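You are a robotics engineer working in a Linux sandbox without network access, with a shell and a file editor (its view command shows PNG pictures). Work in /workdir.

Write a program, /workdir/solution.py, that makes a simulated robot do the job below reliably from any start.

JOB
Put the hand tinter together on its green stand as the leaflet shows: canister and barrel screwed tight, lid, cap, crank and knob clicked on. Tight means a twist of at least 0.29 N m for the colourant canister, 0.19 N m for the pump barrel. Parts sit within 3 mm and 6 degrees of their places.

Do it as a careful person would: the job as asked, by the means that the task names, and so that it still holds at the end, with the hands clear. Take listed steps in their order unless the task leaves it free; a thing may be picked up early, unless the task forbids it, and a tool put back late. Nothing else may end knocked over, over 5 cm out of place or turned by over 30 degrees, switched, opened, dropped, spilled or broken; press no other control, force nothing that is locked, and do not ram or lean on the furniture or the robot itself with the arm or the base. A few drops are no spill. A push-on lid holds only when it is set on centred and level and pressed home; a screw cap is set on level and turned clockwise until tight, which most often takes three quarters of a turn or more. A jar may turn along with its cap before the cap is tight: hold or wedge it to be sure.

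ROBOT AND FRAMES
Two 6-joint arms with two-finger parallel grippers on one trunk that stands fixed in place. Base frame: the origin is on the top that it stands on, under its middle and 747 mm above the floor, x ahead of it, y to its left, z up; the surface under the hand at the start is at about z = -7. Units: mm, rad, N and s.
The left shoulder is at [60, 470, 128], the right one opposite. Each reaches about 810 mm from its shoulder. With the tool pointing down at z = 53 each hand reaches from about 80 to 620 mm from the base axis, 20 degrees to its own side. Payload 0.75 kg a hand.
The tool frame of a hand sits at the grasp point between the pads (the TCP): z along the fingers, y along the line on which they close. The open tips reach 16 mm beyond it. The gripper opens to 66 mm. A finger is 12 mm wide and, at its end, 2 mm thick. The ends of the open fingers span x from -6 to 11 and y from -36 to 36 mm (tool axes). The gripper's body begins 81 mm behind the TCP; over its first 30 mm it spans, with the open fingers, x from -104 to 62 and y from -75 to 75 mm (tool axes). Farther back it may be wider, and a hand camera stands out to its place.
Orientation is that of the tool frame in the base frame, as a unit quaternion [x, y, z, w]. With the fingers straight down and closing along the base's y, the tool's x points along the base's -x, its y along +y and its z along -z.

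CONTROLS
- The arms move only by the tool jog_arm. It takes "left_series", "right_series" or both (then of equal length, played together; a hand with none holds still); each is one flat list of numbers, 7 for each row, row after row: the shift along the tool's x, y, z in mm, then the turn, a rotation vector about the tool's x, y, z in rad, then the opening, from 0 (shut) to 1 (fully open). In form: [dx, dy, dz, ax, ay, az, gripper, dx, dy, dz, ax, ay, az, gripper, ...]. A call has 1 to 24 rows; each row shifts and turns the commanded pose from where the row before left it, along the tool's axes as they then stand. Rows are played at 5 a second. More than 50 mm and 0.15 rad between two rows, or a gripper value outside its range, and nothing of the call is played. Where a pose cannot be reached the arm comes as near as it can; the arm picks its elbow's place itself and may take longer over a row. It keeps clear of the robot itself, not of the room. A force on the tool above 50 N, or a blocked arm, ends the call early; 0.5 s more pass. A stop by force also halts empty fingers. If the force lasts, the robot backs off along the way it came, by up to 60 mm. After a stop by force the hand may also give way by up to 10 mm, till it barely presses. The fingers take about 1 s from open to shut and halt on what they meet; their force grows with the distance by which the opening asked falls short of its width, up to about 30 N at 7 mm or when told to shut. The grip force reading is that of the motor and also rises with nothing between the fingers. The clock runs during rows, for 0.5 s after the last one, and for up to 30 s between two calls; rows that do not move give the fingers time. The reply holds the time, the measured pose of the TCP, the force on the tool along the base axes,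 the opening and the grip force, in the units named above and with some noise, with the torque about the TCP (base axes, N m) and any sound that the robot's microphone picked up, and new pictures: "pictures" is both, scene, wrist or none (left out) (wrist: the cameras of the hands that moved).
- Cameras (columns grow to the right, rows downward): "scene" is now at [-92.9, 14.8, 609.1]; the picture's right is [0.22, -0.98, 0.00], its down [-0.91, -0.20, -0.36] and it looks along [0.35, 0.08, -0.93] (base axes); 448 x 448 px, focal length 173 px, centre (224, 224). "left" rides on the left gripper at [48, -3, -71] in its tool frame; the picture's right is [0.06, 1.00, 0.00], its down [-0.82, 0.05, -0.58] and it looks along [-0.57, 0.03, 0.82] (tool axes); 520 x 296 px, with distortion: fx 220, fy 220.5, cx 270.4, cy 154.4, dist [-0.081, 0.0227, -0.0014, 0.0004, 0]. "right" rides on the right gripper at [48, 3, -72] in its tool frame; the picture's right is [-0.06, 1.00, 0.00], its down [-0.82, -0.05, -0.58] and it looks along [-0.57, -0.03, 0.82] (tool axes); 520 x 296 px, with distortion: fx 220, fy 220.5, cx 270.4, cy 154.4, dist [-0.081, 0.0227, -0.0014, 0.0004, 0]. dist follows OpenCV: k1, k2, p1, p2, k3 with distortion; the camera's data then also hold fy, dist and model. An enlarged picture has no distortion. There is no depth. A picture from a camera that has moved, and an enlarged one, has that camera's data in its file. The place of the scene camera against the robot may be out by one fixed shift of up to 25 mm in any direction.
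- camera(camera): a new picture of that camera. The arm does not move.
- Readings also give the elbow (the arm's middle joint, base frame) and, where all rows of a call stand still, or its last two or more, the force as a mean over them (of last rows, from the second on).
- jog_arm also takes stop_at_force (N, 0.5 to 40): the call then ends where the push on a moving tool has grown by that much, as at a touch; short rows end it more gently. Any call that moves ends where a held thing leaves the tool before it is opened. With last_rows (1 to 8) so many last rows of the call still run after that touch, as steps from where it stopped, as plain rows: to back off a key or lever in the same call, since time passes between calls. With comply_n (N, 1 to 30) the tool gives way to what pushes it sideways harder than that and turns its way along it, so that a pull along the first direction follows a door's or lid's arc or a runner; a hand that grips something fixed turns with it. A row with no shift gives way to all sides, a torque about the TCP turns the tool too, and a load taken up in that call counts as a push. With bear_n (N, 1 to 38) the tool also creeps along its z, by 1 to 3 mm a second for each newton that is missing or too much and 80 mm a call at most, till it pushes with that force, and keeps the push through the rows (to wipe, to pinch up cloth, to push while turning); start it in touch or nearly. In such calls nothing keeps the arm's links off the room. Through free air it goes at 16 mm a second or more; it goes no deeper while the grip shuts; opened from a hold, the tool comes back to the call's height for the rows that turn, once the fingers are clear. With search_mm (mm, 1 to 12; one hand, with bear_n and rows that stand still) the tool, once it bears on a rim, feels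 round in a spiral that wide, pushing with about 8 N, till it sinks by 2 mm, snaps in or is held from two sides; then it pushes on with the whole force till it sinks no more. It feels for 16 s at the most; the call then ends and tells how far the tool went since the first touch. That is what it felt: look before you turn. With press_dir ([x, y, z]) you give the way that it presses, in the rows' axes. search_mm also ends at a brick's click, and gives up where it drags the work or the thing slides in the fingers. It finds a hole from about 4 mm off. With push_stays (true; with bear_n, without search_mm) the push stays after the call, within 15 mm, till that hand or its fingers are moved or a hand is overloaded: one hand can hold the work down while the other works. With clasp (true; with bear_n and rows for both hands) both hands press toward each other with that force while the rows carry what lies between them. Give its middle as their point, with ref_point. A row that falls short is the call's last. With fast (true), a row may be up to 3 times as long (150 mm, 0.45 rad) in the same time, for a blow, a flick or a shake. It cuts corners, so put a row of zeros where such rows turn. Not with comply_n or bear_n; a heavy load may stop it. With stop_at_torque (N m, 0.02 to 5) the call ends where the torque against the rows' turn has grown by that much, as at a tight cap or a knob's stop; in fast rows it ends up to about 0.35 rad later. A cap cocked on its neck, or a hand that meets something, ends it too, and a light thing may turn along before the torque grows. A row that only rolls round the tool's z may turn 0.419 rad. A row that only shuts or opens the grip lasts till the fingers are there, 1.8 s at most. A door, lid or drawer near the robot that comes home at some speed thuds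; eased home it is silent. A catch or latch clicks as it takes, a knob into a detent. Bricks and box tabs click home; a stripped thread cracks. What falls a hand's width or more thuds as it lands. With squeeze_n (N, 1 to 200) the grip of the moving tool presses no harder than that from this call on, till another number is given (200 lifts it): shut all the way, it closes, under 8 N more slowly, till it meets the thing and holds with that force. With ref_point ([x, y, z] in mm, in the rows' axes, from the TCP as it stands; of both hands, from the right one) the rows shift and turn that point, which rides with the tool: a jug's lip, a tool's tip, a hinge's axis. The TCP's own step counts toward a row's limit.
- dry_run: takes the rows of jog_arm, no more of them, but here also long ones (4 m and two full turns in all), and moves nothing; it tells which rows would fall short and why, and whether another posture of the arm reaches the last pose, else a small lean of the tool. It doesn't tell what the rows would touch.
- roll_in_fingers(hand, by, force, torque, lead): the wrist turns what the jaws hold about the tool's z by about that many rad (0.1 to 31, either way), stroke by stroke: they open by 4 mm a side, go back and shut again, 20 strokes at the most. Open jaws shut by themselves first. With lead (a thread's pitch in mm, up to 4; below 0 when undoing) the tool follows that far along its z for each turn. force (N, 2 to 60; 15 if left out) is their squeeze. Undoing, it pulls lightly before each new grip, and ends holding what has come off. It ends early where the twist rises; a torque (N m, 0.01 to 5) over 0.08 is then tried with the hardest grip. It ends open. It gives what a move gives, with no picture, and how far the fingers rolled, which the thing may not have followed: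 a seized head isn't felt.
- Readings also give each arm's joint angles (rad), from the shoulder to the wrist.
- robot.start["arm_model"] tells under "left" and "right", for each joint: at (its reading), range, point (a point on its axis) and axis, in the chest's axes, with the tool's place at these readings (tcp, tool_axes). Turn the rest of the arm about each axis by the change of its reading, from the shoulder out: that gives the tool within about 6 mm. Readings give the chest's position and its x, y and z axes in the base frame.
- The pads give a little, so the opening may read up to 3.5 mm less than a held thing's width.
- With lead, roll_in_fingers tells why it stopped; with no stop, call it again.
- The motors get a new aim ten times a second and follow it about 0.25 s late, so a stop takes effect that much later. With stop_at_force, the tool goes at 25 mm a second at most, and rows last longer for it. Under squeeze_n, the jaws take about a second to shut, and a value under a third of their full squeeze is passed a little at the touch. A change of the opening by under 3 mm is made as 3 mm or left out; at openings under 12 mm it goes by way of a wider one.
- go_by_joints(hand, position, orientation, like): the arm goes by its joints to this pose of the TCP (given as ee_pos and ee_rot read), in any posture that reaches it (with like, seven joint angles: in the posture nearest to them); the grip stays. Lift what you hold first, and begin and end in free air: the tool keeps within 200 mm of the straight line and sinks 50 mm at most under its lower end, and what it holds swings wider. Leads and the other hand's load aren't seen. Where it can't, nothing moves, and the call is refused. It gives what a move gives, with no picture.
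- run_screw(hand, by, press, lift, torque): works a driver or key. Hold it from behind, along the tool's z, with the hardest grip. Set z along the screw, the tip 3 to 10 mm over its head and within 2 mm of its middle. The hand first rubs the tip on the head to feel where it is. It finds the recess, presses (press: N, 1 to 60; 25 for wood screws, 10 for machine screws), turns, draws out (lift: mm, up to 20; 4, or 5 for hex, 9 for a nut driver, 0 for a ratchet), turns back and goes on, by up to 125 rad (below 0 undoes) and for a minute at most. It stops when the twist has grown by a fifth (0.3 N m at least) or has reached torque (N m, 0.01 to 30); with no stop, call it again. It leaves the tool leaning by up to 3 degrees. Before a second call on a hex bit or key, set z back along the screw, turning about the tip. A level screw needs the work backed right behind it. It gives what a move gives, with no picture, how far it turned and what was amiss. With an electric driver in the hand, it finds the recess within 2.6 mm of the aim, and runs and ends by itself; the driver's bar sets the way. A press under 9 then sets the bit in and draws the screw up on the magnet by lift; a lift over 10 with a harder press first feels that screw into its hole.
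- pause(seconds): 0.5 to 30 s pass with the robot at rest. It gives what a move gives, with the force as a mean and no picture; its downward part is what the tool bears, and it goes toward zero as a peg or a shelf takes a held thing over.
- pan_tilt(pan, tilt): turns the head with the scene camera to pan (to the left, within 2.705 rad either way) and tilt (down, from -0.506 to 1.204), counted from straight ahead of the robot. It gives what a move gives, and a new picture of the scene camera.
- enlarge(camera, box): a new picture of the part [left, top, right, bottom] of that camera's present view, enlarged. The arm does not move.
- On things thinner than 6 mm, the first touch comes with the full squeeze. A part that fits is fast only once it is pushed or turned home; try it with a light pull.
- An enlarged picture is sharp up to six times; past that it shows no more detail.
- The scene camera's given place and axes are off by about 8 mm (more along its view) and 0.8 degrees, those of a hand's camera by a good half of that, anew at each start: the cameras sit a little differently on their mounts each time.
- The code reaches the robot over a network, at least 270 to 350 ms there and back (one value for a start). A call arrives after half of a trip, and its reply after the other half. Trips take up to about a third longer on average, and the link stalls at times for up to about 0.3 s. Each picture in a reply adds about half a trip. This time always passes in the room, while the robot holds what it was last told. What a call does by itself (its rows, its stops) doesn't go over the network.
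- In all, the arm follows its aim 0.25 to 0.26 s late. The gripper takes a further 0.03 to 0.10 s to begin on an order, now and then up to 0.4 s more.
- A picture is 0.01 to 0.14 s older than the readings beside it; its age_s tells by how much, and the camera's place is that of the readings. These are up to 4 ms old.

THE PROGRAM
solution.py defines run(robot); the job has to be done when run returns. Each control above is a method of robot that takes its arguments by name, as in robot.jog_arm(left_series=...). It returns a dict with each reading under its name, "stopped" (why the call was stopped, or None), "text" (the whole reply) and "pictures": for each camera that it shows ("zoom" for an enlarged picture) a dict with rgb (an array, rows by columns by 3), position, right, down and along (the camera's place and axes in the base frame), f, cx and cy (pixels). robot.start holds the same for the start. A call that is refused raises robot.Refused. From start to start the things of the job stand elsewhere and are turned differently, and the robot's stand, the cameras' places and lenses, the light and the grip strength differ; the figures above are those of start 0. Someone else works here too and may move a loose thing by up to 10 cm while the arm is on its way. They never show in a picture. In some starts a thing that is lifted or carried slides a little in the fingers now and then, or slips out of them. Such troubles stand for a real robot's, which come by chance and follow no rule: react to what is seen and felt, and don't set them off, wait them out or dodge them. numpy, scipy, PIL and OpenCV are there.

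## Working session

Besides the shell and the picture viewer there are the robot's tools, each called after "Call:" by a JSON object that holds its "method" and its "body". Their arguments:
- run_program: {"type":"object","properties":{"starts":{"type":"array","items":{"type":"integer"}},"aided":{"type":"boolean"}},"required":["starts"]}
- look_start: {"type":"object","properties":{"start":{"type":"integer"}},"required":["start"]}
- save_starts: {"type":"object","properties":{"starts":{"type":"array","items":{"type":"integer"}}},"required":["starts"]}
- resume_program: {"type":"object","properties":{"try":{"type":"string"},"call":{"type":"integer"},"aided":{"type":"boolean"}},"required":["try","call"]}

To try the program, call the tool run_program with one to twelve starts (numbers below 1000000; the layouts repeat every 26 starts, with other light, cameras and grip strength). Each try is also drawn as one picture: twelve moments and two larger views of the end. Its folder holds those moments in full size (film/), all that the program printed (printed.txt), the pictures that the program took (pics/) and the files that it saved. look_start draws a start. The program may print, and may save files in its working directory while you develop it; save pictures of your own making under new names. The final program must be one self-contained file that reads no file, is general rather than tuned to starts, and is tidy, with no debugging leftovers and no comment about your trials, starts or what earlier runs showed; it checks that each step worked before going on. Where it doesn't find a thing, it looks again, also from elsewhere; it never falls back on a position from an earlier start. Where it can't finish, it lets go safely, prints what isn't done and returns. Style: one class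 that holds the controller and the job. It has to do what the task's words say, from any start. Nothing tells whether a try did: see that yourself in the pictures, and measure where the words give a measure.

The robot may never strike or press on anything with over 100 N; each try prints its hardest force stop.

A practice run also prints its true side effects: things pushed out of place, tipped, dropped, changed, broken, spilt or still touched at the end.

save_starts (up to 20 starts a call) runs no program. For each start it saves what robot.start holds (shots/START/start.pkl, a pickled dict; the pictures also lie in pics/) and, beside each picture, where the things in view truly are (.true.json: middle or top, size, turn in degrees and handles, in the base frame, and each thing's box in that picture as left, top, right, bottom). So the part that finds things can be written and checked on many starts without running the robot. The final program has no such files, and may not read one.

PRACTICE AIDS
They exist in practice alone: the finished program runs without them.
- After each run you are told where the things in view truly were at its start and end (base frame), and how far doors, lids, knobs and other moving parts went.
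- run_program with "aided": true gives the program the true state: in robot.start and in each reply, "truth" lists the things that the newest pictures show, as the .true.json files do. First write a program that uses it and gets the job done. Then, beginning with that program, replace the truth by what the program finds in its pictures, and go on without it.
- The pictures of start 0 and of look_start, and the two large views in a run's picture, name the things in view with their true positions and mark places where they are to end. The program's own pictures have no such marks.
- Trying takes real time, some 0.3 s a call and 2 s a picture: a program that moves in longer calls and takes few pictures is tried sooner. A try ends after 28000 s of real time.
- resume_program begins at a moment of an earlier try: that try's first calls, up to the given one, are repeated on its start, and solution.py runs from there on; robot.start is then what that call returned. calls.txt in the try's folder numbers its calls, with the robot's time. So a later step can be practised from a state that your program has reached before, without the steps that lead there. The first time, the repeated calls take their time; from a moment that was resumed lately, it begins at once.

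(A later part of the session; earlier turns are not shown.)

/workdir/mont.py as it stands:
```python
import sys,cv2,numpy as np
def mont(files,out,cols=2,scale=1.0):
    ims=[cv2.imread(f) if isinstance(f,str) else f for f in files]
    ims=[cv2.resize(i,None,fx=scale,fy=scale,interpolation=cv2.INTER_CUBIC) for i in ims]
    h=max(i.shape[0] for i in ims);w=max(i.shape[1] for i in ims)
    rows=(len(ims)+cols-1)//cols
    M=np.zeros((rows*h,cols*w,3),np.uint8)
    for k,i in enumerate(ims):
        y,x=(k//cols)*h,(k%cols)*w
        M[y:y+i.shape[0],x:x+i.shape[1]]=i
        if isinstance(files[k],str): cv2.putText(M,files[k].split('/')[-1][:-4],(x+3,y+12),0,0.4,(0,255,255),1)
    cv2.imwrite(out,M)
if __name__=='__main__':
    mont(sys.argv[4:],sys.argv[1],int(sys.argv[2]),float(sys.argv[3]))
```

```bash
cd /workdir && sed -n 253,320p parts/h_job.py; cat parts/b_models.py
```

```text
    def insert(self, step):
        """Set the part in the left hand on its place, and let go."""
        load = self.hands['left'].load
        for _ in range(3):
            self.travel('left', self.on_stand(step.x, step.entry + HOVER) @ inv(load.pose))
            view = self.look_at_column(step, step.entry + HOVER)
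            self.check_load('left', view)
            self.check_base(step, view, [body(load.solids, self.tool('left') @ load.pose)])
            start, end = (self.on_stand(step.x, height) @ inv(load.pose) for height in (step.entry + 5, step.rest))
            self.check_way(start, end)
            self.come_down('left', start)
            if self.feel_in(step):
                self.let_go('left')
                return
            self.glide('left', shift(0, 0, HOVER - 5) @ start, 5)
        raise Mishap('it does not go in')

    def feel_in(self, step):
        """Lower the load on its place. Where it stands on a rim, lift it and try the next likeliest spot.

        Tells whether it may be let go: it is caught, or else so far down that it cannot fall off.
        """
        grid = np.mgrid[-4:4.1:0.25, -4:4.1:0.25, :1].reshape(3, -1).T
        chance = 1 / (1 + (norm(grid, axis=1) / 2) ** 2)
        entry, caught = self.on_stand(step.x, step.entry)[:3, 3], self.on_stand(step.x, step.caught)[2, 3]
        reached, depth = entry[2], step.caught - 5 if step.name in STIFF else step.rest - 2
        for count in range(6):
            aim, foot = grid[chance.argmax()], self.hands['left'].load.pose[:3, 3]
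            self.take_aim('left', foot, np.r_[entry[:2], reached] + aim, free=reached > entry[2] - 2.5)
            tried = apply(self.tool('left'), foot) - entry
            reached = self.lower('left', shift(*aim) @ self.on_stand(step.x, depth), caught, rocks=3)
            if step.name in STIFF:
                reached = self.drive(step, caught)
            if reached < caught or self.clicked or (count == 5 and reached < entry[2] - 20):
                return True
            chance *= 1 - 0.9 * np.exp(-(norm((grid - tried)[:, :2], axis=1) / 1.1) ** 4)
            self.rock('left', -POISE)
        return False

    def drive(self, step, caught):
        """Push a stiff part in, harder while it hardly moves. Returns the height of its foot."""
        load, home = self.hands['left'].load, self.on_stand(step.x, step.home)
        goal, held = home @ inv(load.pose), load.pose
        force, stalls, reached = 9, 0, self.foot_height('left')
        while force < 37 and reached > home[2, 3] - 4 + 5 * stalls:
            self.bear('left', force, 5 if reached > caught - 10 else 8, goal)
            before, reached = reached, self.foot_height('left')
            if reached < caught - 10 <= before:
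                self.check_load('left', self.look_at_column(step, step.entry))
            if reached > caught or (inv(held) @ load.pose)[2, 3] > 12:
                break
            force += 3 * (before - reached < 5)
            stalls += before - reached < 1 and reached < home[2, 3] + 6
            reached = self.foot_height('left')
        return self.foot_height('left')

    def check_way(self, start, end):
        """Make sure that the hand, as it holds the part now, can go from one pose to another."""
        q = inverse('left', between(start, end, 15))
        balls = hand_balls(self.hands['left'].load.opening)
        if not self.reaches('left', q).all() or clearance(arm_balls('left', q, balls), self.obstacles()).min() < -2:
            raise Mishap('it has moved too far between the fingers')

    def look_at_column(self, step, foot):
        low, high = min(foot, step.entry) - 30, max(foot, min(step.entry, step.caught + 30)) + step.height
        low = min(low, step.rest) if step.entry - step.rest < 50 else low
        return self.look_at('left', apply(self.on_stand(step.x, 0), turned('', (36, low), (36, high)).corners))

# ---------------------------------------------------------------- the things

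# The stand's frame: on the table under the middle of the top plate, x toward the pump.
CANISTER_X, PUMP_X, DECK = -40.0, 45.0, 70.0
STAND = [box('green', (-90, 90), (-50, 60), (0, 6), 1.2), box('green', (-69.5, -5), (-20, 30), (3, 61), 1.5),
         box('green', (-85, 85), (-40, 40), (58, DECK), 1.5),
         turned('brass', (9, DECK), (9, 89.6), (8, 90.6), x=CANISTER_X),
         turned('brass', (9, DECK), (9, 80.5), (8, 81.5), x=PUMP_X)]
LEAFLET = [solid('white', [(x, y, z) for x, z in ((0, 0), (193, 0), (135, 265)) for y in (-210, 210)])]
RACK = [box('wood', (-90, 90), (-20, 20), (0, 20), 1)]
RACK_PLACES = {'paddle': shift(-65, 0, 4), 'plunger': shift(0, 0, 4)}
POLE = [turned('black', (56, -10), (56, 60)), turned('black', (40, 60), (40, 125)),
        solid('black', corners_of([turned('black', (22, 100), (22, 110)), turned('black', (18, 490), (18, 500), x=-120)]))]
POLE_GUARD = [solid('', corners_of([turned('', (45, 110), (45, 120)), turned('', (45, 520), (90, 660), x=-120)]))]
WALL = [box('', (0, 500), (-1500, 1500), (-100, 1200))]
ARM_PLATE = [box('slate', (-215, 106), (-106, 106), (-3, 0))]
ARM_FOOT = [box('black', (-215, 45), (-106, 106), (-12, 0)), box('black', (-200, 0), (-55, 55), (0, 70)),
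            turned('black', (102, 0), (102, 22), (78, 30)), turned('black', (78, 0), (78, 80), (62, 160))]

SHAPES = {
    'seal': [turned('black', (18, 0), (19, 1), (19, 7), (18, 8))],
    'canister': [turned('grey', (27, 0), (28, 1), (28, 35.5)), turned('clear', (28, 35.5), (28, 105))],
    'paddle': [turned('white', (4.5, 0), (6, 1.5), (6, 103)), turned('steel', (4, 103), (4, 112), (3, 113)),
               box('white', (-21, 21), (-1.5, 1.5), (27, 44)), box('white', (-21, 21), (-1.5, 1.5), (51.5, 68.5))],
    'lid': [turned('red', (23, 0), (24.5, 1.5), (24.5, 7)), turned('red', (28, 7), (29, 8), (29, 16), (28, 17))],
    'crank': [turned('black', (11, 0), (11, 15), (9.5, 16.5)), box('black', (0, 39), (-5, 5), (0.5, 5.5)),
              turned('black', (3.5, 5.5), (6, 12), (6, 24), (4, 27), x=35)],
    'valve': [turned('brass', (3.5, 0), (5, 1.5), (5, 13)), turned('brass', (8, 13), (8, 22.5), (6.5, 24))],
    'barrel': [turned('grey', (17, 0), (18, 1), (18, 30)), turned('clear', (15, 30), (15, 95))],
    'plunger': [turned('white', (10.5, 0), (11.5, 1), (11.5, 14)), turned('steel', (6, 14), (6, 96)),
                turned('steel', (4, 96), (4, 105), (3, 106))],
    'cap': [turned('blue', (10, 0), (11.5, 1.5), (11.5, 7)), turned('blue', (16, 7), (17, 8), (17, 16.3), (16, 17.3))],
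    'collar': [turned('yellow', (11, 0), (12, 1), (12, 13), (11, 14))],
    'knob': [turned('red', (9, 0), (10, 1), (10, 12)), turned('red', (10, 12), (15, 15), (15, 23), (11, 26))],
}


def resting(solids, tilt, roll=0, spin=0):
    """The pose in which solids, turned by so many degrees, touch the ground."""
    pose = turn(Y, tilt * DEG) @ turn(X, roll * DEG) @ turn(Z, spin * DEG)
    return shift(0, 0, -apply(pose, corners_of(solids))[:, 2].min()) @ pose


def kind_of(solids, colour, patch, usual, *attitudes, step=12, sweep=180):
    """What to look for: a patch of colour so many mm wide round a key point, the share of the
    outline that usually shows as an edge, and the ways in which the thing can rest."""
    is_round = np.ptp(corners_of(solids), axis=0)[:2].std() < 0.1
    rests = [resting(solids, *np.atleast_1d(a)) for a in attitudes]
    return Record(solids=solids, colour=colour, patch=patch, usual=usual, is_round=is_round,
                  key=middle_of([s for s in solids if s.colour == colour]),
                  rests=[turn(Z, yaw * DEG) @ rest for rest in rests
                         for yaw in ([0] if is_round and abs(rest[2, 2]) > 0.99 else range(-sweep, sweep, step))])


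def resting_as(kind, rests):
    return Record(**{**vars(kind), 'rests': rests})


def rack_with(*names):
    return kind_of(RACK + [s for name in names for s in moved(RACKED[name].solids, RACK_PLACES[name])],
                   'white', 25, 0.62, 0, step=4)


STAND_KIND = kind_of(STAND, 'green', 80, 0.9, 0, step=6)
LEAFLET_KIND = kind_of(LEAFLET, 'white', 250, 0.8, 0, step=4, sweep=60)
RACKED = {'paddle': kind_of(SHAPES['paddle'], 'white', 30, 0.7, 0, step=8, sweep=90),
          'plunger': kind_of([turned('white', (1, 0), (11, 16), (11, 16.2)), *SHAPES['plunger'][1:]], 'white', 18, 0.6, 0)}
RACK_KINDS = {names: rack_with(*names) for names in (('paddle', 'plunger'), ('plunger',), ('paddle',))}
KINDS = {
    'seal': kind_of(SHAPES['seal'], 'black', 30, 0.95, 0, 90),
    'canister': kind_of(SHAPES['canister'], 'grey', 45, 0.6, 0, 90, 180, step=8),
    'paddle': kind_of(SHAPES['paddle'], 'white', 35, 0.7, 0, (90, 0, 78), (90, 0, 102), step=8),
    'lid': kind_of(SHAPES['lid'], 'red', 50, 0.8, 0, 90, 180),
    'crank': kind_of(SHAPES['crank'], 'black', 30, 0.87, 0, (8, 90), (8, -90)),
    'valve': kind_of(SHAPES['valve'], 'brass', 17, 0.9, 0, 90, 180, step=20),
    'barrel': kind_of(SHAPES['barrel'], 'grey', 32, 0.62, 0, 92.6, 180, step=8),
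    'plunger': kind_of(SHAPES['plunger'], 'white', 20, 0.7, 0, 93.8, step=5),
    'cap': kind_of(SHAPES['cap'], 'blue', 30, 0.8, 0, 49, 90, 180, step=20),
    'collar': kind_of(SHAPES['collar'], 'yellow', 23, 0.9, 0, 90, step=20),
    'knob': kind_of(SHAPES['knob'], 'red', 28, 0.85, 0, 70, 90, 180, step=20),
}


def step_of(name, x, on, entry, caught, rest, home, torque=0.0, tips=0.0, snaps=False, firmly=0):
    """A step of the leaflet. The part goes at x, on the things named. By the height of its foot: it may
    touch them from entry on, can be let go once it is caught, and comes to rest. Then it is screwed
    home with a torque, or, if it snaps or sticks, pressed home with the fingertips so far apart,
    and at least so firmly."""
    return Record(name=name, x=x, on=on.split(), entry=entry, caught=caught, rest=rest, home=home,
                  torque=torque, tips=tips, snaps=snaps, firmly=firmly, height=corners_of(SHAPES[name])[:, 2].max())


STEPS = [
    step_of('seal', CANISTER_X, 'stand', 91, 84, 70, 70, tips=26),
    step_of('canister', CANISTER_X, 'stand seal', 91, 88.3, 84, 78, torque=0.29),
    step_of('paddle', CANISTER_X, 'stand canister', 183, 100, 94, 94),
    step_of('lid', CANISTER_X, 'stand canister', 207, 181, 178, 177, tips=30, snaps=True),
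    step_of('crank', CANISTER_X, 'lid', 207, 201.5, 198, 197, tips=11, snaps=True),
    step_of('valve', PUMP_X, 'stand', 82, 78, 71, 71, tips=5),
    step_of('barrel', PUMP_X, 'stand', 95, 78.7, 76, 70, torque=0.19),
    step_of('plunger', PUMP_X, 'stand barrel', 165, 163.2, 98, 98, tips=22),
    step_of('cap', PUMP_X, 'stand barrel', 204, 163.6, 159.5, 158.5, tips=22, snaps=True),
    step_of('collar', PUMP_X, 'lid cap', 204, 187, 176, 176, tips=17),
    step_of('knob', PUMP_X, 'lid cap collar', 204, 198.5, 195, 194, tips=5, snaps=True, firmly=33),
]
SOFT, STIFF = {'seal'}, {'plunger'}


def misplacements(step):
    """Poses in which a part may be left leaning or cocked on its place."""
    if step.height < 50:
        cases = [(4, step.caught + 2), *product((22, 45), (step.entry - 5, step.caught - 3))]
    else:
        cases = [(2.5, step.rest), (3, step.caught - 10), (3, step.caught), (8, step.caught), (14, step.caught - 3)]
    return [turn(Z, way) @ shift(2.5 * (step.height < 50), 0, foot) @ turn(Y, lean * DEG) @ turn(Z, -way)
            for lean, foot in cases for way in np.arange(0, 360, 24 if lean * step.height > 1200 else 45) * DEG]
```

```bash
cd /workdir && cat tracer.py; cat ed.py; cat tr.sh; cat t39.py; cat wrapper.py
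```

```text
import sys,pickle,time,os,traceback,glob
sys.path.insert(0,'/workdir')
import sol
from sol import *
from vis import draw,NAMES
np.set_printoptions(precision=1,suppress=True,linewidth=220)
class Log:
    def __init__(s,robot):
        s.r=robot;s.log=[('start',{},s.pack(robot.start))];s.Refused=robot.Refused;s.start=robot.start;s.truth={}
    def pack(s,r): return {**r,'pictures':{k:{**p,'rgb':cv2.imencode('.png',p['rgb'],[cv2.IMWRITE_PNG_COMPRESSION,1])[1]} for k,p in r.get('pictures',{}).items()}}
    def __getattr__(s,n):
        def f(**k):
            try: r=getattr(s.r,n)(**k)
            except s.Refused as e: s.log.append((n,k,{'refused':str(e)}));raise
            s.log.append((n,k,s.pack(r)))
            for t in r.get('truth',[]): s.truth[t['name']]=t
            heard=[l for l in r['text'].split('\n') if l.startswith('heard') or ('short' in l and (n!='dry_run' or 'body' in l)) or 'first touch' in l]
            if r['stopped'] or heard:
                h='right' if 'right_series' in k else 'left'
                print('      #%d'%(len(s.log)-1),(r['stopped'] or '').split('): ')[-1].split(';')[0][:60],*[x[:150] for x in heard],'F',r.get(h+'_wrist_force'),'Tz',r.get(h+'_wrist_torque',[0])[-1],'w',r.get(h+'_width'),{a:b for a,b in k.items() if a in('bear_n',)} or '')
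            return r
        return f
class End(BaseException): pass
class Replay:
    class Refused(Exception): pass
    def __init__(s,run,upto=10**9):
        s.L=pickle.load(open(glob.glob(f'/workdir/runs/{run}/log.pkl')[0],'rb'));s.i=0;s.start=s.un(s.L[0][2]);s.upto=upto
    def un(s,r): return {**r,'pictures':{k:{**p,'rgb':cv2.imdecode(p['rgb'],1)} for k,p in r.get('pictures',{}).items()}}
    def __getattr__(s,n):
        def f(**k):
            s.i+=1
            if s.i>=min(len(s.L),s.upto) or s.L[s.i][0]!=n: raise End((s.i,n))
            if 'refused' in s.L[s.i][2]: raise s.Refused(s.L[s.i][2]['refused'])
            return s.un(s.L[s.i][2])
        return f
def six(T): e=untwist(T);return '%s %s'%(e[:3],e[3:]/DEG)
def slim(o):
    if isinstance(o,Record) and hasattr(o,'edges'): return Record(**{k:v for k,v in vars(o).items() if k!='edges'})
    if isinstance(o,dict): return {k:slim(v) for k,v in o.items()}
    if isinstance(o,list) and o and hasattr(o[0],'pose'): return [slim(v) for v in o]
    return o
KNOWN={**{id(v):k for k,v in SHAPES.items()},id(STAND):'STAND',id(RACK):'RACK',id(LEAFLET):'LEAFLET',id(POLE):'POLE',id(ARM_FOOT):'ARM_FOOT'}
class Pk(pickle.Pickler):
    def persistent_id(s,o): return KNOWN.get(id(o))
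class Un(pickle.Unpickler):
    def persistent_load(s,k): return SHAPES.get(k) or getattr(sol,k)
import io
def dumps(o): b=io.BytesIO();Pk(b).dump(o);return b.getvalue()
def loads(b): return Un(io.BytesIO(b)).load()
class T(Assembler):
    out='.';tight=False;bad_bearings=[];gains=dict.fromkeys(('scene',*SIDES),np.ones(3))
    def __init__(s,r): super().__init__(r);s.states=[]
    def n(s): return len(s.robot.log)-1
    def keep(s,what,*a): s.states.append((s.n(),what,a,dumps({k:slim(v) for k,v in vars(s).items() if k not in('robot','states','reading','troubles')})))
    def say(s,*a): print('%4d t%.0f'%(s.n(),s.reading['time']),*a,flush=True)
    def pic(s,tag,view,things):
        im=draw(view,things,1,others=False);cv2.putText(im,'%d %s'%(s.n(),tag),(3,14),0,.5,(0,0,255));cv2.imwrite('%s/v%04d_%s.jpg'%(s.out,s.n(),tag),im)
    def calibrate(s,side,*a):
        r=super().calibrate(side,*a);e=s.errors[SLOTS[side]];s.say('cal',side,len(a[1]),e[:6]/DEG,e[6:9],'stand',s.errors[30:33],round(s.errors[33]/DEG,1));return r
    def survey(s,view,names):
        if not names: return
        s.keep('survey',list(names));super().survey(view,names);s.say('survey',view.shot.camera,{n:round(float(s.loose[n].rating),2) if n in s.loose else None for n in names})
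        s.pic('survey',view,list(s.loose.values())+s.rack)
    def look_over(s,side,name,r):
        s.keep('look_over',side,name,r);old=s.loose[name].place;super().look_over(side,name,r);f=s.loose.get(name)
        s.say('  look',name,*(['r%.2f'%f.rating,'moved',f.place-old,'tilt %.0f'%np.degrees(np.arccos(min(1,f.pose[2,2]))),'sunk %.1f'%s.sunk(name,f.pose)] if f else ['LOST']));s.pic('look',s.v,list(s.loose.values()))
    def look_at(s,*a): T.v=super().look_at(*a);return T.v
    def plan(s,step,fav=None,aside=0.):
        s.keep('plan',step.name);t=time.time();p=super().plan(step,fav,aside)
        if p.score==-np.inf: s.say("  plan NONE",aside or "")
        elif not p.direct or p.score<-15 or time.time()-t>2: s.say("  plan",aside or "",p.side,'direct' if p.direct else 'via %s z%.1f'%(p.goal[:2,3],p.goal[2,2]),'%.1f %.1fs'%(p.score,time.time()-t))
        return p
    def take(s,p):
        try: super().take(p)
        finally: s.say('  take',p.side,'score %.1f slant %.0f site %.0f'%(p.score,np.degrees(np.arccos(-p.grasp[2,2].clip(-1,1))),apply(p.grasp,[3.5,0,12])[2]),'w',s.reading[p.side+'_width'],p.tool[:3,3])
    def check_load(s,side,view):
        s.keep('check_load',side);l=s.hands[side].load;old=l.pose;f=None
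        try: f=super().check_load(side,view)
        finally:
            c=apply(inv(old),[3.5,0,11]);s.say('  load',f and 'r%.2f sh%.2f'%(f.rating,f.shown),apply(l.pose,c)-[3.5,0,11],untwist(l.pose@inv(old))[3:]/DEG);s.pic('load',view,[body(l.solids,s.tool(side)@l.pose)])
    def check_base(s,step,view,others):
        f=super().check_base(step,view,others);s.say('  base s%.2f sh%.2f'%(f.support,f.shown),s.bias)
    def lower(s,side,pose,e,rocks=0):
        n=s.n();r=super().lower(side,pose,e,rocks);p=inv(s.on_stand(0,0))@s.tool(side)@s.hands[side].load.pose;s.say('  lower',s.n()-n,p[:3,3],'ok' if r<e or e<-999 else 'HIGH','F',s.reading[side+'_wrist_force']);return r
    def drive(s,step,c):
        n=s.n();r=super().drive(step,c);s.say('  drive %.1f'%(r-s.on_stand(0,0)[2,3]),' '.join('%d:%.0f/%.0f'%(k['bear_n'],x['left_ee_pos'][2],x['left_wrist_force'][2]) for _,k,x in s.robot.log[n+1:] if 'bear_n' in k));return r
    def take_aim(s,side,p,t,free):
        n=s.n();m=lambda:(t-apply(s.tool(side),p));a=m();super().take_aim(side,p,t,free);s.say('  settle',s.n()-n,a,m())
    def inspect(s,step,h):
        s.keep('inspect',step.name,h);F=[];b=sol.best_of
        def spy(x): F.append(b(x));return F[-1]
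        sol.best_of=spy
        try: r=super().inspect(step,h)
        finally: sol.best_of=b
        f=s.loose.get(step.name,F[0]);t=s.robot.truth.get(NAMES[step.name])
        s.say('  inspect',bool(r),'r%.2f s%.2f sh%.2f'%(f.rating,getattr(f,'support',-1),getattr(f,'shown',-1)),six(inv(s.on_stand(step.x,h[0]))@f.pose),t and 'T %s yaw%.0f tilt%d foot%.0f'%(apply(inv(s.on_stand(step.x,0)),t['centre'])[:2].round(),(t['yaw']-s.errors[33]/DEG+180)%360-180,t['tilt'],t['foot_top_z'][0]-s.table.height) or '');s.pic('inspect',s.v,[f]);return r
    troubles=(Mishap,)
    def fit_part(s,step):
        s.say('STEP',step.name,'%.0fs'%(time.time()-T.t0));s.keep('step',step.name)
        try: return super().fit_part(step)
        except (Mishap,s.robot.Refused): raise
        except Exception: print('BUG',traceback.format_exc()[-700:]);raise
    def map_room(s,shots): super().map_room(shots);s.say('room',[(f.place[:2].round().tolist(),round(float(f.rating),2)) for f in s.furniture if hasattr(f,'place')])
    def search(s,name): s.say('search',name);s.keep('search',name);return super().search(name)
    def route(s,side,end):
        t=time.time()
        try: return super().route(side,end)
        except Mishap: s.keep('route',side,end);raise
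        finally:
            if time.time()-t>1.5: s.say('  slow route %.1f'%(time.time()-t))
    def screw(s,step):
        s.keep('screw',step.name);T.rolls=[]
        try: return super().screw(step)
        finally: s.say('  screw sum %.1f'%sum(r[0] for r in T.rolls),'n%d'%len(T.rolls),' '.join('%.1f/%.2f'%r for r in T.rolls[-4:]))
    def roll(s,a,*b,**k):
        q=s.joints('left')[5];r=super().roll(a,*b,**k)
        if a>0 and s.hands['left'].opening==0: T.rolls.append((s.joints('left')[5]-q,s.reading['left_wrist_torque'][2]))
        return r
def state(run,n,what=None):
    S=pickle.load(open(glob.glob(f'/workdir/runs/{run}/states.pkl')[0],'rb'));x=[x for x in S if x[0]==n and what in(None,x[1])][0];return loads(x[3]),x[2]
def go(robot,resume=None,attempts=6):
    sol.ATTEMPTS=attempts
    L=Log(robot);T.t0=time.time();out=sys.stdout;sys.stdout=open('trace.txt','w')
    if resume:
        rd=robot.start if 'left_ee_pos' in robot.start else L.pause(seconds=.5)
        def off(rc):
            r=[r for _,_,r in Replay(rc[0]).L[:rc[1]+1] if 'left_ee_pos' in r][-1];return norm(np.subtract(r['left_ee_pos'],rd['left_ee_pos']))+abs(r['time']-rd['time'])/10
        resume=min(resume,key=off);print('RESUME',resume,round(off(resume),1))
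        a=T.__new__(T);st,args=state(*resume,'step');vars(a).update(st,robot=L,reading=rd,states=[])
        T.get_ready=lambda s:None;sol.STEPS[:]=[x for x in STEPS if x.name not in a.mounted]
    else: a=T(L)
    try: a.run();a.say('END',a.to_do(),'%.0fs'%(time.time()-T.t0),'cpu %.0f'%time.process_time(),'mem %d'%(__import__('resource').getrusage(0).ru_maxrss/1000))
    except Exception: traceback.print_exc(file=sys.stdout);print('CRASH',file=out)
    finally: sys.stdout.close();sys.stdout=out;print('todo',len(a.to_do()));pickle.dump(L.log,open('log.pkl','wb'));pickle.dump(a.states,open('states.pkl','wb'))
def at(run,n,what):
    """assembler as it stood at call n, replaying the log from there"""
    R=Replay(run);L=Log(R);L.log=R.L[:n+1];R.i=n;a=T.__new__(T);st,args=state(run,n,what);T.t0=time.time();T.out='/tmp/o';os.makedirs(T.out,exist_ok=True)
    vars(a).update(st,robot=L,reading=[r for _,_,r in L.log if 'left_ee_pos' in r][-1],states=[]);return a,args
def lastview(a,n=None):
    _,k,r=a.robot.r.L[n or a.n()];return a.view_of(a.shot_of(k['camera'],a.robot.r.un(r)['pictures']['zoom']))
def balance(a):
    """work out the gains for a state of an older run; returns wide shots and the table shot"""
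    R=a.robot.r;keep=a.reading;wide=[];sh={'scene':[],'left':[],'right':[]}
    for m,k,r in R.L[:75]:
        if 'left_ee_pos' in r: a.reading=r
        if m=='dry_run': break
        if m=='pan_tilt': wide.append(a.shot_of('scene',R.un(r)['pictures']['scene']))
        if m=='enlarge': sh[k['camera']].append(a.shot_of(k['camera'],R.un(r)['pictures']['zoom']))
    a.reading=keep;shot=a.shot_of('scene',stitch([s.picture for s in sh['scene'][:6]]));a.gains=dict.fromkeys(sh,gains_for(paper_colour(wide),PAPER))
    for h in SIDES: a.gains[h]=a.gains[h]*gains_for(a.table_colour(sh[h]),a.table_colour([shot]))
    return wide,shot
import glob
def sub(f,a,b,n=1):
    f=glob.glob('/workdir/parts/%s_*.py'%f)[0] if len(f)==1 else f
    s=open(f).read();assert s.count(a)==1 or (n==0 and a in s),(f,a,s.count(a));open(f,'w').write(s.replace(a,b))
def meth(f,name,new):
    """replace a whole method/function"""
    import re
    f=glob.glob('/workdir/parts/%s_*.py'%f)[0] if len(f)==1 else f
    s=open(f).read();m=re.search(r'^( *)def %s\(.*\n(?:(?:\1 +.*)?\n)*'%name,s,re.M);assert m,name
    tail=m.group(0)[len(m.group(0).rstrip('\n')):];open(f,'w').write(s[:m.start()]+(new.strip('\n')+tail if new else '')+s[m.end():])
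#!/bin/bash
# tr.sh run from to
awk -v a=${2:-0} -v b=${3:-99999} '{if ($1 ~ /^[0-9]+$/) n=$1; else if ($1 ~ /^#[0-9]+$/) n=substr($1,2)+0; if (n>=a && n<=b) print}' /workdir/runs/$1/trace.txt | sed 's/the force on the tool changed by as much as was asked/FS/; s/the left tool went since the first touch/went/; s/  */ /g'| cut -c1-190
# true headings of paddle and crank over a run
from tracer import *
for r in [r for p in sys.argv[1:] for r in sorted(glob.glob('runs/'+p))]:
    run=os.path.basename(r)
    try: L=Replay(run).L;S=pickle.load(open(f'{r}/states.pkl','rb'))
    except Exception: continue
    st={}
    for x in S:
        if x[1]=='step': st.setdefault(x[2][0],x[0])
    if 'valve' not in st or 'seal' not in st: continue
    def seq(name): return [(i,t['yaw'],t['centre'][2]) for i,(_,_,x) in enumerate(L) if x.get('pictures') for t in x.get('truth',[]) if t['name']==NAMES[name]]
    P,C=seq('paddle'),seq('crank');h=P[0][1]
    def last(Q,n,mod): q=[y for i,y,z in Q if i<=n];return '%5.1f'%((q[-1]-h+mod/2)%mod-mod/2) if q else '    ?'
    print(run.ljust(13),'paddle',*[last(P,n,180) for n in(st['lid'],st['crank'],st['valve'],1e9)],' crank',*[last(C,n,360) for n in(st['valve'],st.get('barrel',1e9),st.get('cap',1e9),1e9)])
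import sys; sys.path.insert(0,'/workdir')
import tracer
def run(robot): tracer.go(robot)
```

```bash
cd /workdir && ls runs/061_start5001/ && cat runs/061_start5001/printed.txt && ls runs/061_start5001/pics | grep png | tr '\n' ' ' | head -c 4000; grep -n -i -E 'snap' runs/061_start5001/calls.txt | head; head -5 runs/061_start5001/calls.txt | cut -c1-200
```

```text
calls.txt
film
film.png
pics
printed.txt
solution.py
seal: it slipped out of the fingers
canister: it does not go in
canister: it slipped out of the fingers
crank: it does not go in
000_left.png 000_right.png 000_scene.png 004_scene.png 005_scene.png 006_scene.png 007_scene.png 008_zoom.png 009_zoom.png 010_zoom.png 011_zoom.png 012_zoom.png 013_zoom.png 017_zoom.png 021_zoom.png 028_zoom.png 032_zoom.png 035_zoom.png 040_zoom.png 043_zoom.png 046_zoom.png 050_zoom.png 056_zoom.png 058_zoom.png 064_zoom.png 068_zoom.png 074_zoom.png 076_zoom.png 079_zoom.png 081_zoom.png 084_zoom.png 093_zoom.png 097_zoom.png 1089_zoom.png 1095_zoom.png 1099_zoom.png 1111_zoom.png 111_zoom.png 1124_zoom.png 1136_zoom.png 1142_zoom.png 1146_zoom.png 1159_zoom.png 1182_zoom.png 1204_zoom.png 1208_zoom.png 1221_zoom.png 1247_zoom.png 1252_zoom.png 1256_zoom.png 1269_zoom.png 1287_zoom.png 144_zoom.png 148_zoom.png 154_zoom.png 158_zoom.png 170_zoom.png 191_zoom.png 195_zoom.png 214_zoom.png 220_zoom.png 224_zoom.png 237_zoom.png 286_zoom.png 345_zoom.png 416_zoom.png 419_zoom.png 421_zoom.png 422_zoom.png 423_zoom.png 424_zoom.png 425_zoom.png 426_zoom.png 431_zoom.png 435_zoom.png 448_zoom.png 464_zoom.png 503_zoom.png 507_zoom.png 512_zoom.png 525_zoom.png 560_zoom.png 566_zoom.png 570_zoom.png 583_zoom.png 610_zoom.png 630_zoom.png 634_zoom.png 647_zoom.png 697_zoom.png 743_zoom.png 789_zoom.png 795_zoom.png 799_zoom.png 803_zoom.png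 816_zoom.png 885_zoom.png 889_zoom.png 901_zoom.png 923_zoom.png 929_zoom.png 936_zoom.png 940_zoom.png 954_zoom.png 971_zoom.png 1 3.1 s jog_arm
2 7.6 s jog_arm
3 9.2 s pan_tilt
4 11.6 s pan_tilt
5 13.6 s pan_tilt
```

```bash
cd /workdir && P=runs/061_start5001/pics && python3 mont.py /tmp/m.png 3 0.8 $P/630_zoom.png $P/634_zoom.png $P/647_zoom.png $P/697_zoom.png $P/743_zoom.png $P/789_zoom.png $P/795_zoom.png $P/799_zoom.png $P/803_zoom.png $P/816_zoom.png $P/885_zoom.png $P/901_zoom.png; sed -n 816,886p runs/061_start5001/calls.txt | tr '\n' ';'
```

```text
816 1331.8 s jog_arm;817 1333.1 s jog_arm;818 1334.4 s jog_arm;819 1335.8 s jog_arm;820 1336.9 s jog_arm;821 1338.2 s jog_arm;822 1340.5 s jog_arm;823 1341.6 s dry_run;824 1341.9 s dry_run;825 1343.0 s jog_arm;826 1345.3 s jog_arm;827 1348.2 s jog_arm;828 1348.5 s enlarge;829 1349.9 s dry_run;830 1350.3 s dry_run;831 1351.9 s jog_arm;832 1352.4 s enlarge;833 1353.9 s dry_run;834 1354.2 s dry_run;835 1356.0 s jog_arm;836 1357.7 s jog_arm;837 1359.1 s jog_arm;838 1360.5 s jog_arm;839 1361.7 s jog_arm;840 1363.2 s jog_arm;841 1366.4 s jog_arm;842 1369.5 s jog_arm;843 1372.0 s jog_arm;844 1372.4 s enlarge;845 1374.9 s jog_arm;846 1376.2 s jog_arm;847 1377.4 s jog_arm;848 1378.5 s jog_arm;849 1379.8 s jog_arm;850 1381.1 s jog_arm;851 1382.4 s jog_arm;852 1383.7 s jog_arm;853 1384.8 s jog_arm;854 1385.8 s jog_arm;855 1387.2 s jog_arm;856 1388.4 s jog_arm;857 1389.8 s jog_arm;858 1391.1 s jog_arm;859 1392.3 s jog_arm;860 1393.8 s jog_arm;861 1395.3 s jog_arm;862 1396.8 s jog_arm;863 1397.9 s jog_arm;864 1399.2 s jog_arm;865 1401.6 s jog_arm;866 1401.9 s enlarge;867 1403.7 s jog_arm;868 1405.5 s jog_arm;869 1409.4 s jog_arm;870 1411.0 s jog_arm;871 1411.4 s enlarge;872 1421.8 s dry_run;873 1422.2 s dry_run;874 1423.7 s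 jog_arm;875 1425.9 s jog_arm;876 1430.9 s jog_arm;877 1433.7 s jog_arm;878 1434.1 s enlarge;879 1435.5 s dry_run;880 1435.9 s dry_run;881 1437.6 s jog_arm;882 1438.0 s enlarge;883 1439.5 s dry_run;884 1439.8 s dry_run;885 1441.7 s jog_arm;886 1443.3 s jog_arm;
```

View /tmp/m.png

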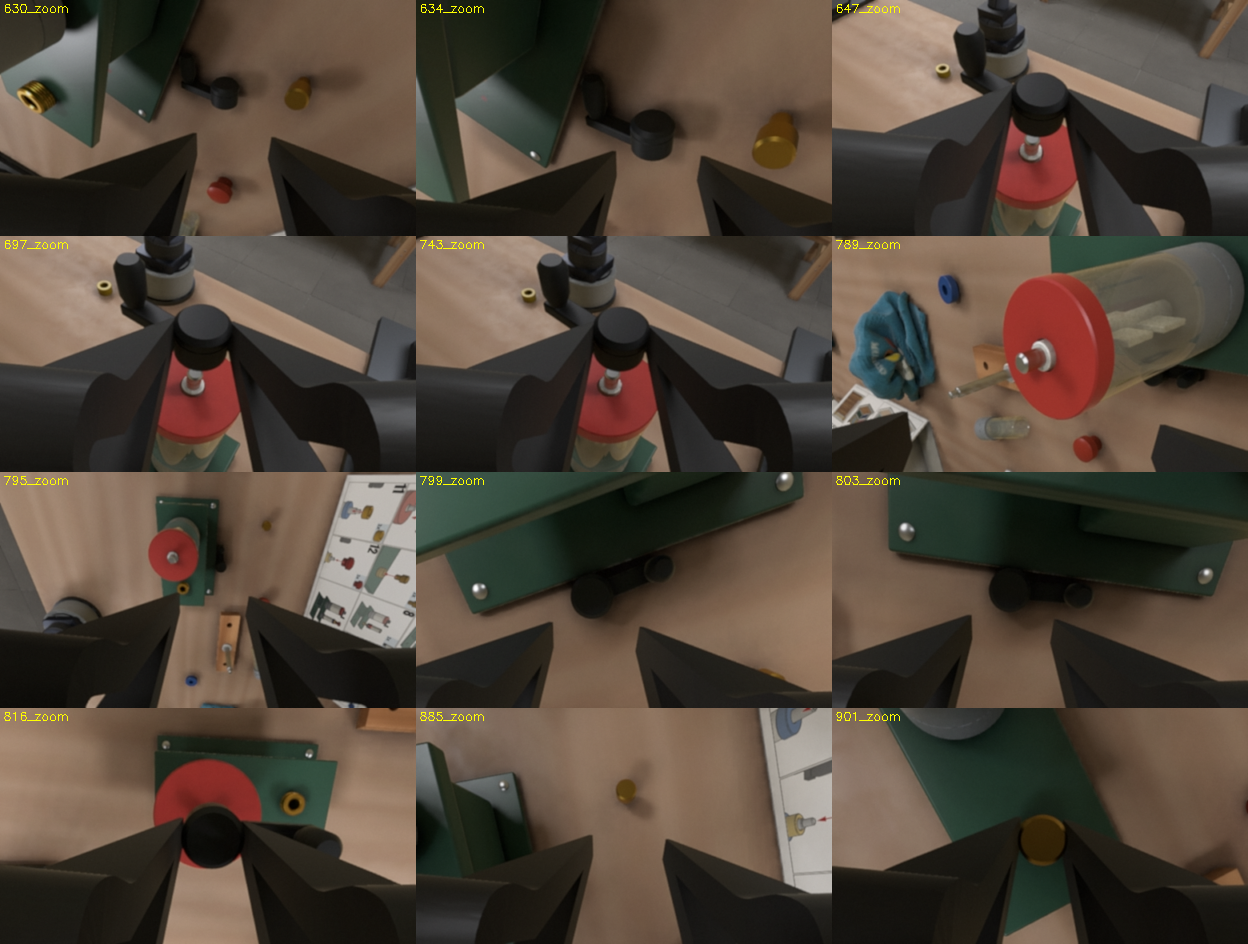

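```bash
cd /workdir && P=runs/061_start5001/pics && python3 mont.py /tmp/m.png 3 0.8 $P/816_zoom.png $P/923_zoom.png $P/929_zoom.png $P/954_zoom.png $P/971_zoom.png $P/1111_zoom.png $P/1159_zoom.png $P/1182_zoom.png $P/1221_zoom.png $P/1247_zoom.png $P/1269_zoom.png $P/1287_zoom.png; ls runs/061_start5001/film
```

```text
00_0s.png
01_48s.png
02_102s.png
03_168s.png
04_286s.png
05_442s.png
06_711s.png
07_881s.png
08_1085s.png
09_1337s.png
10_1646s.png
11_1995s.png
```

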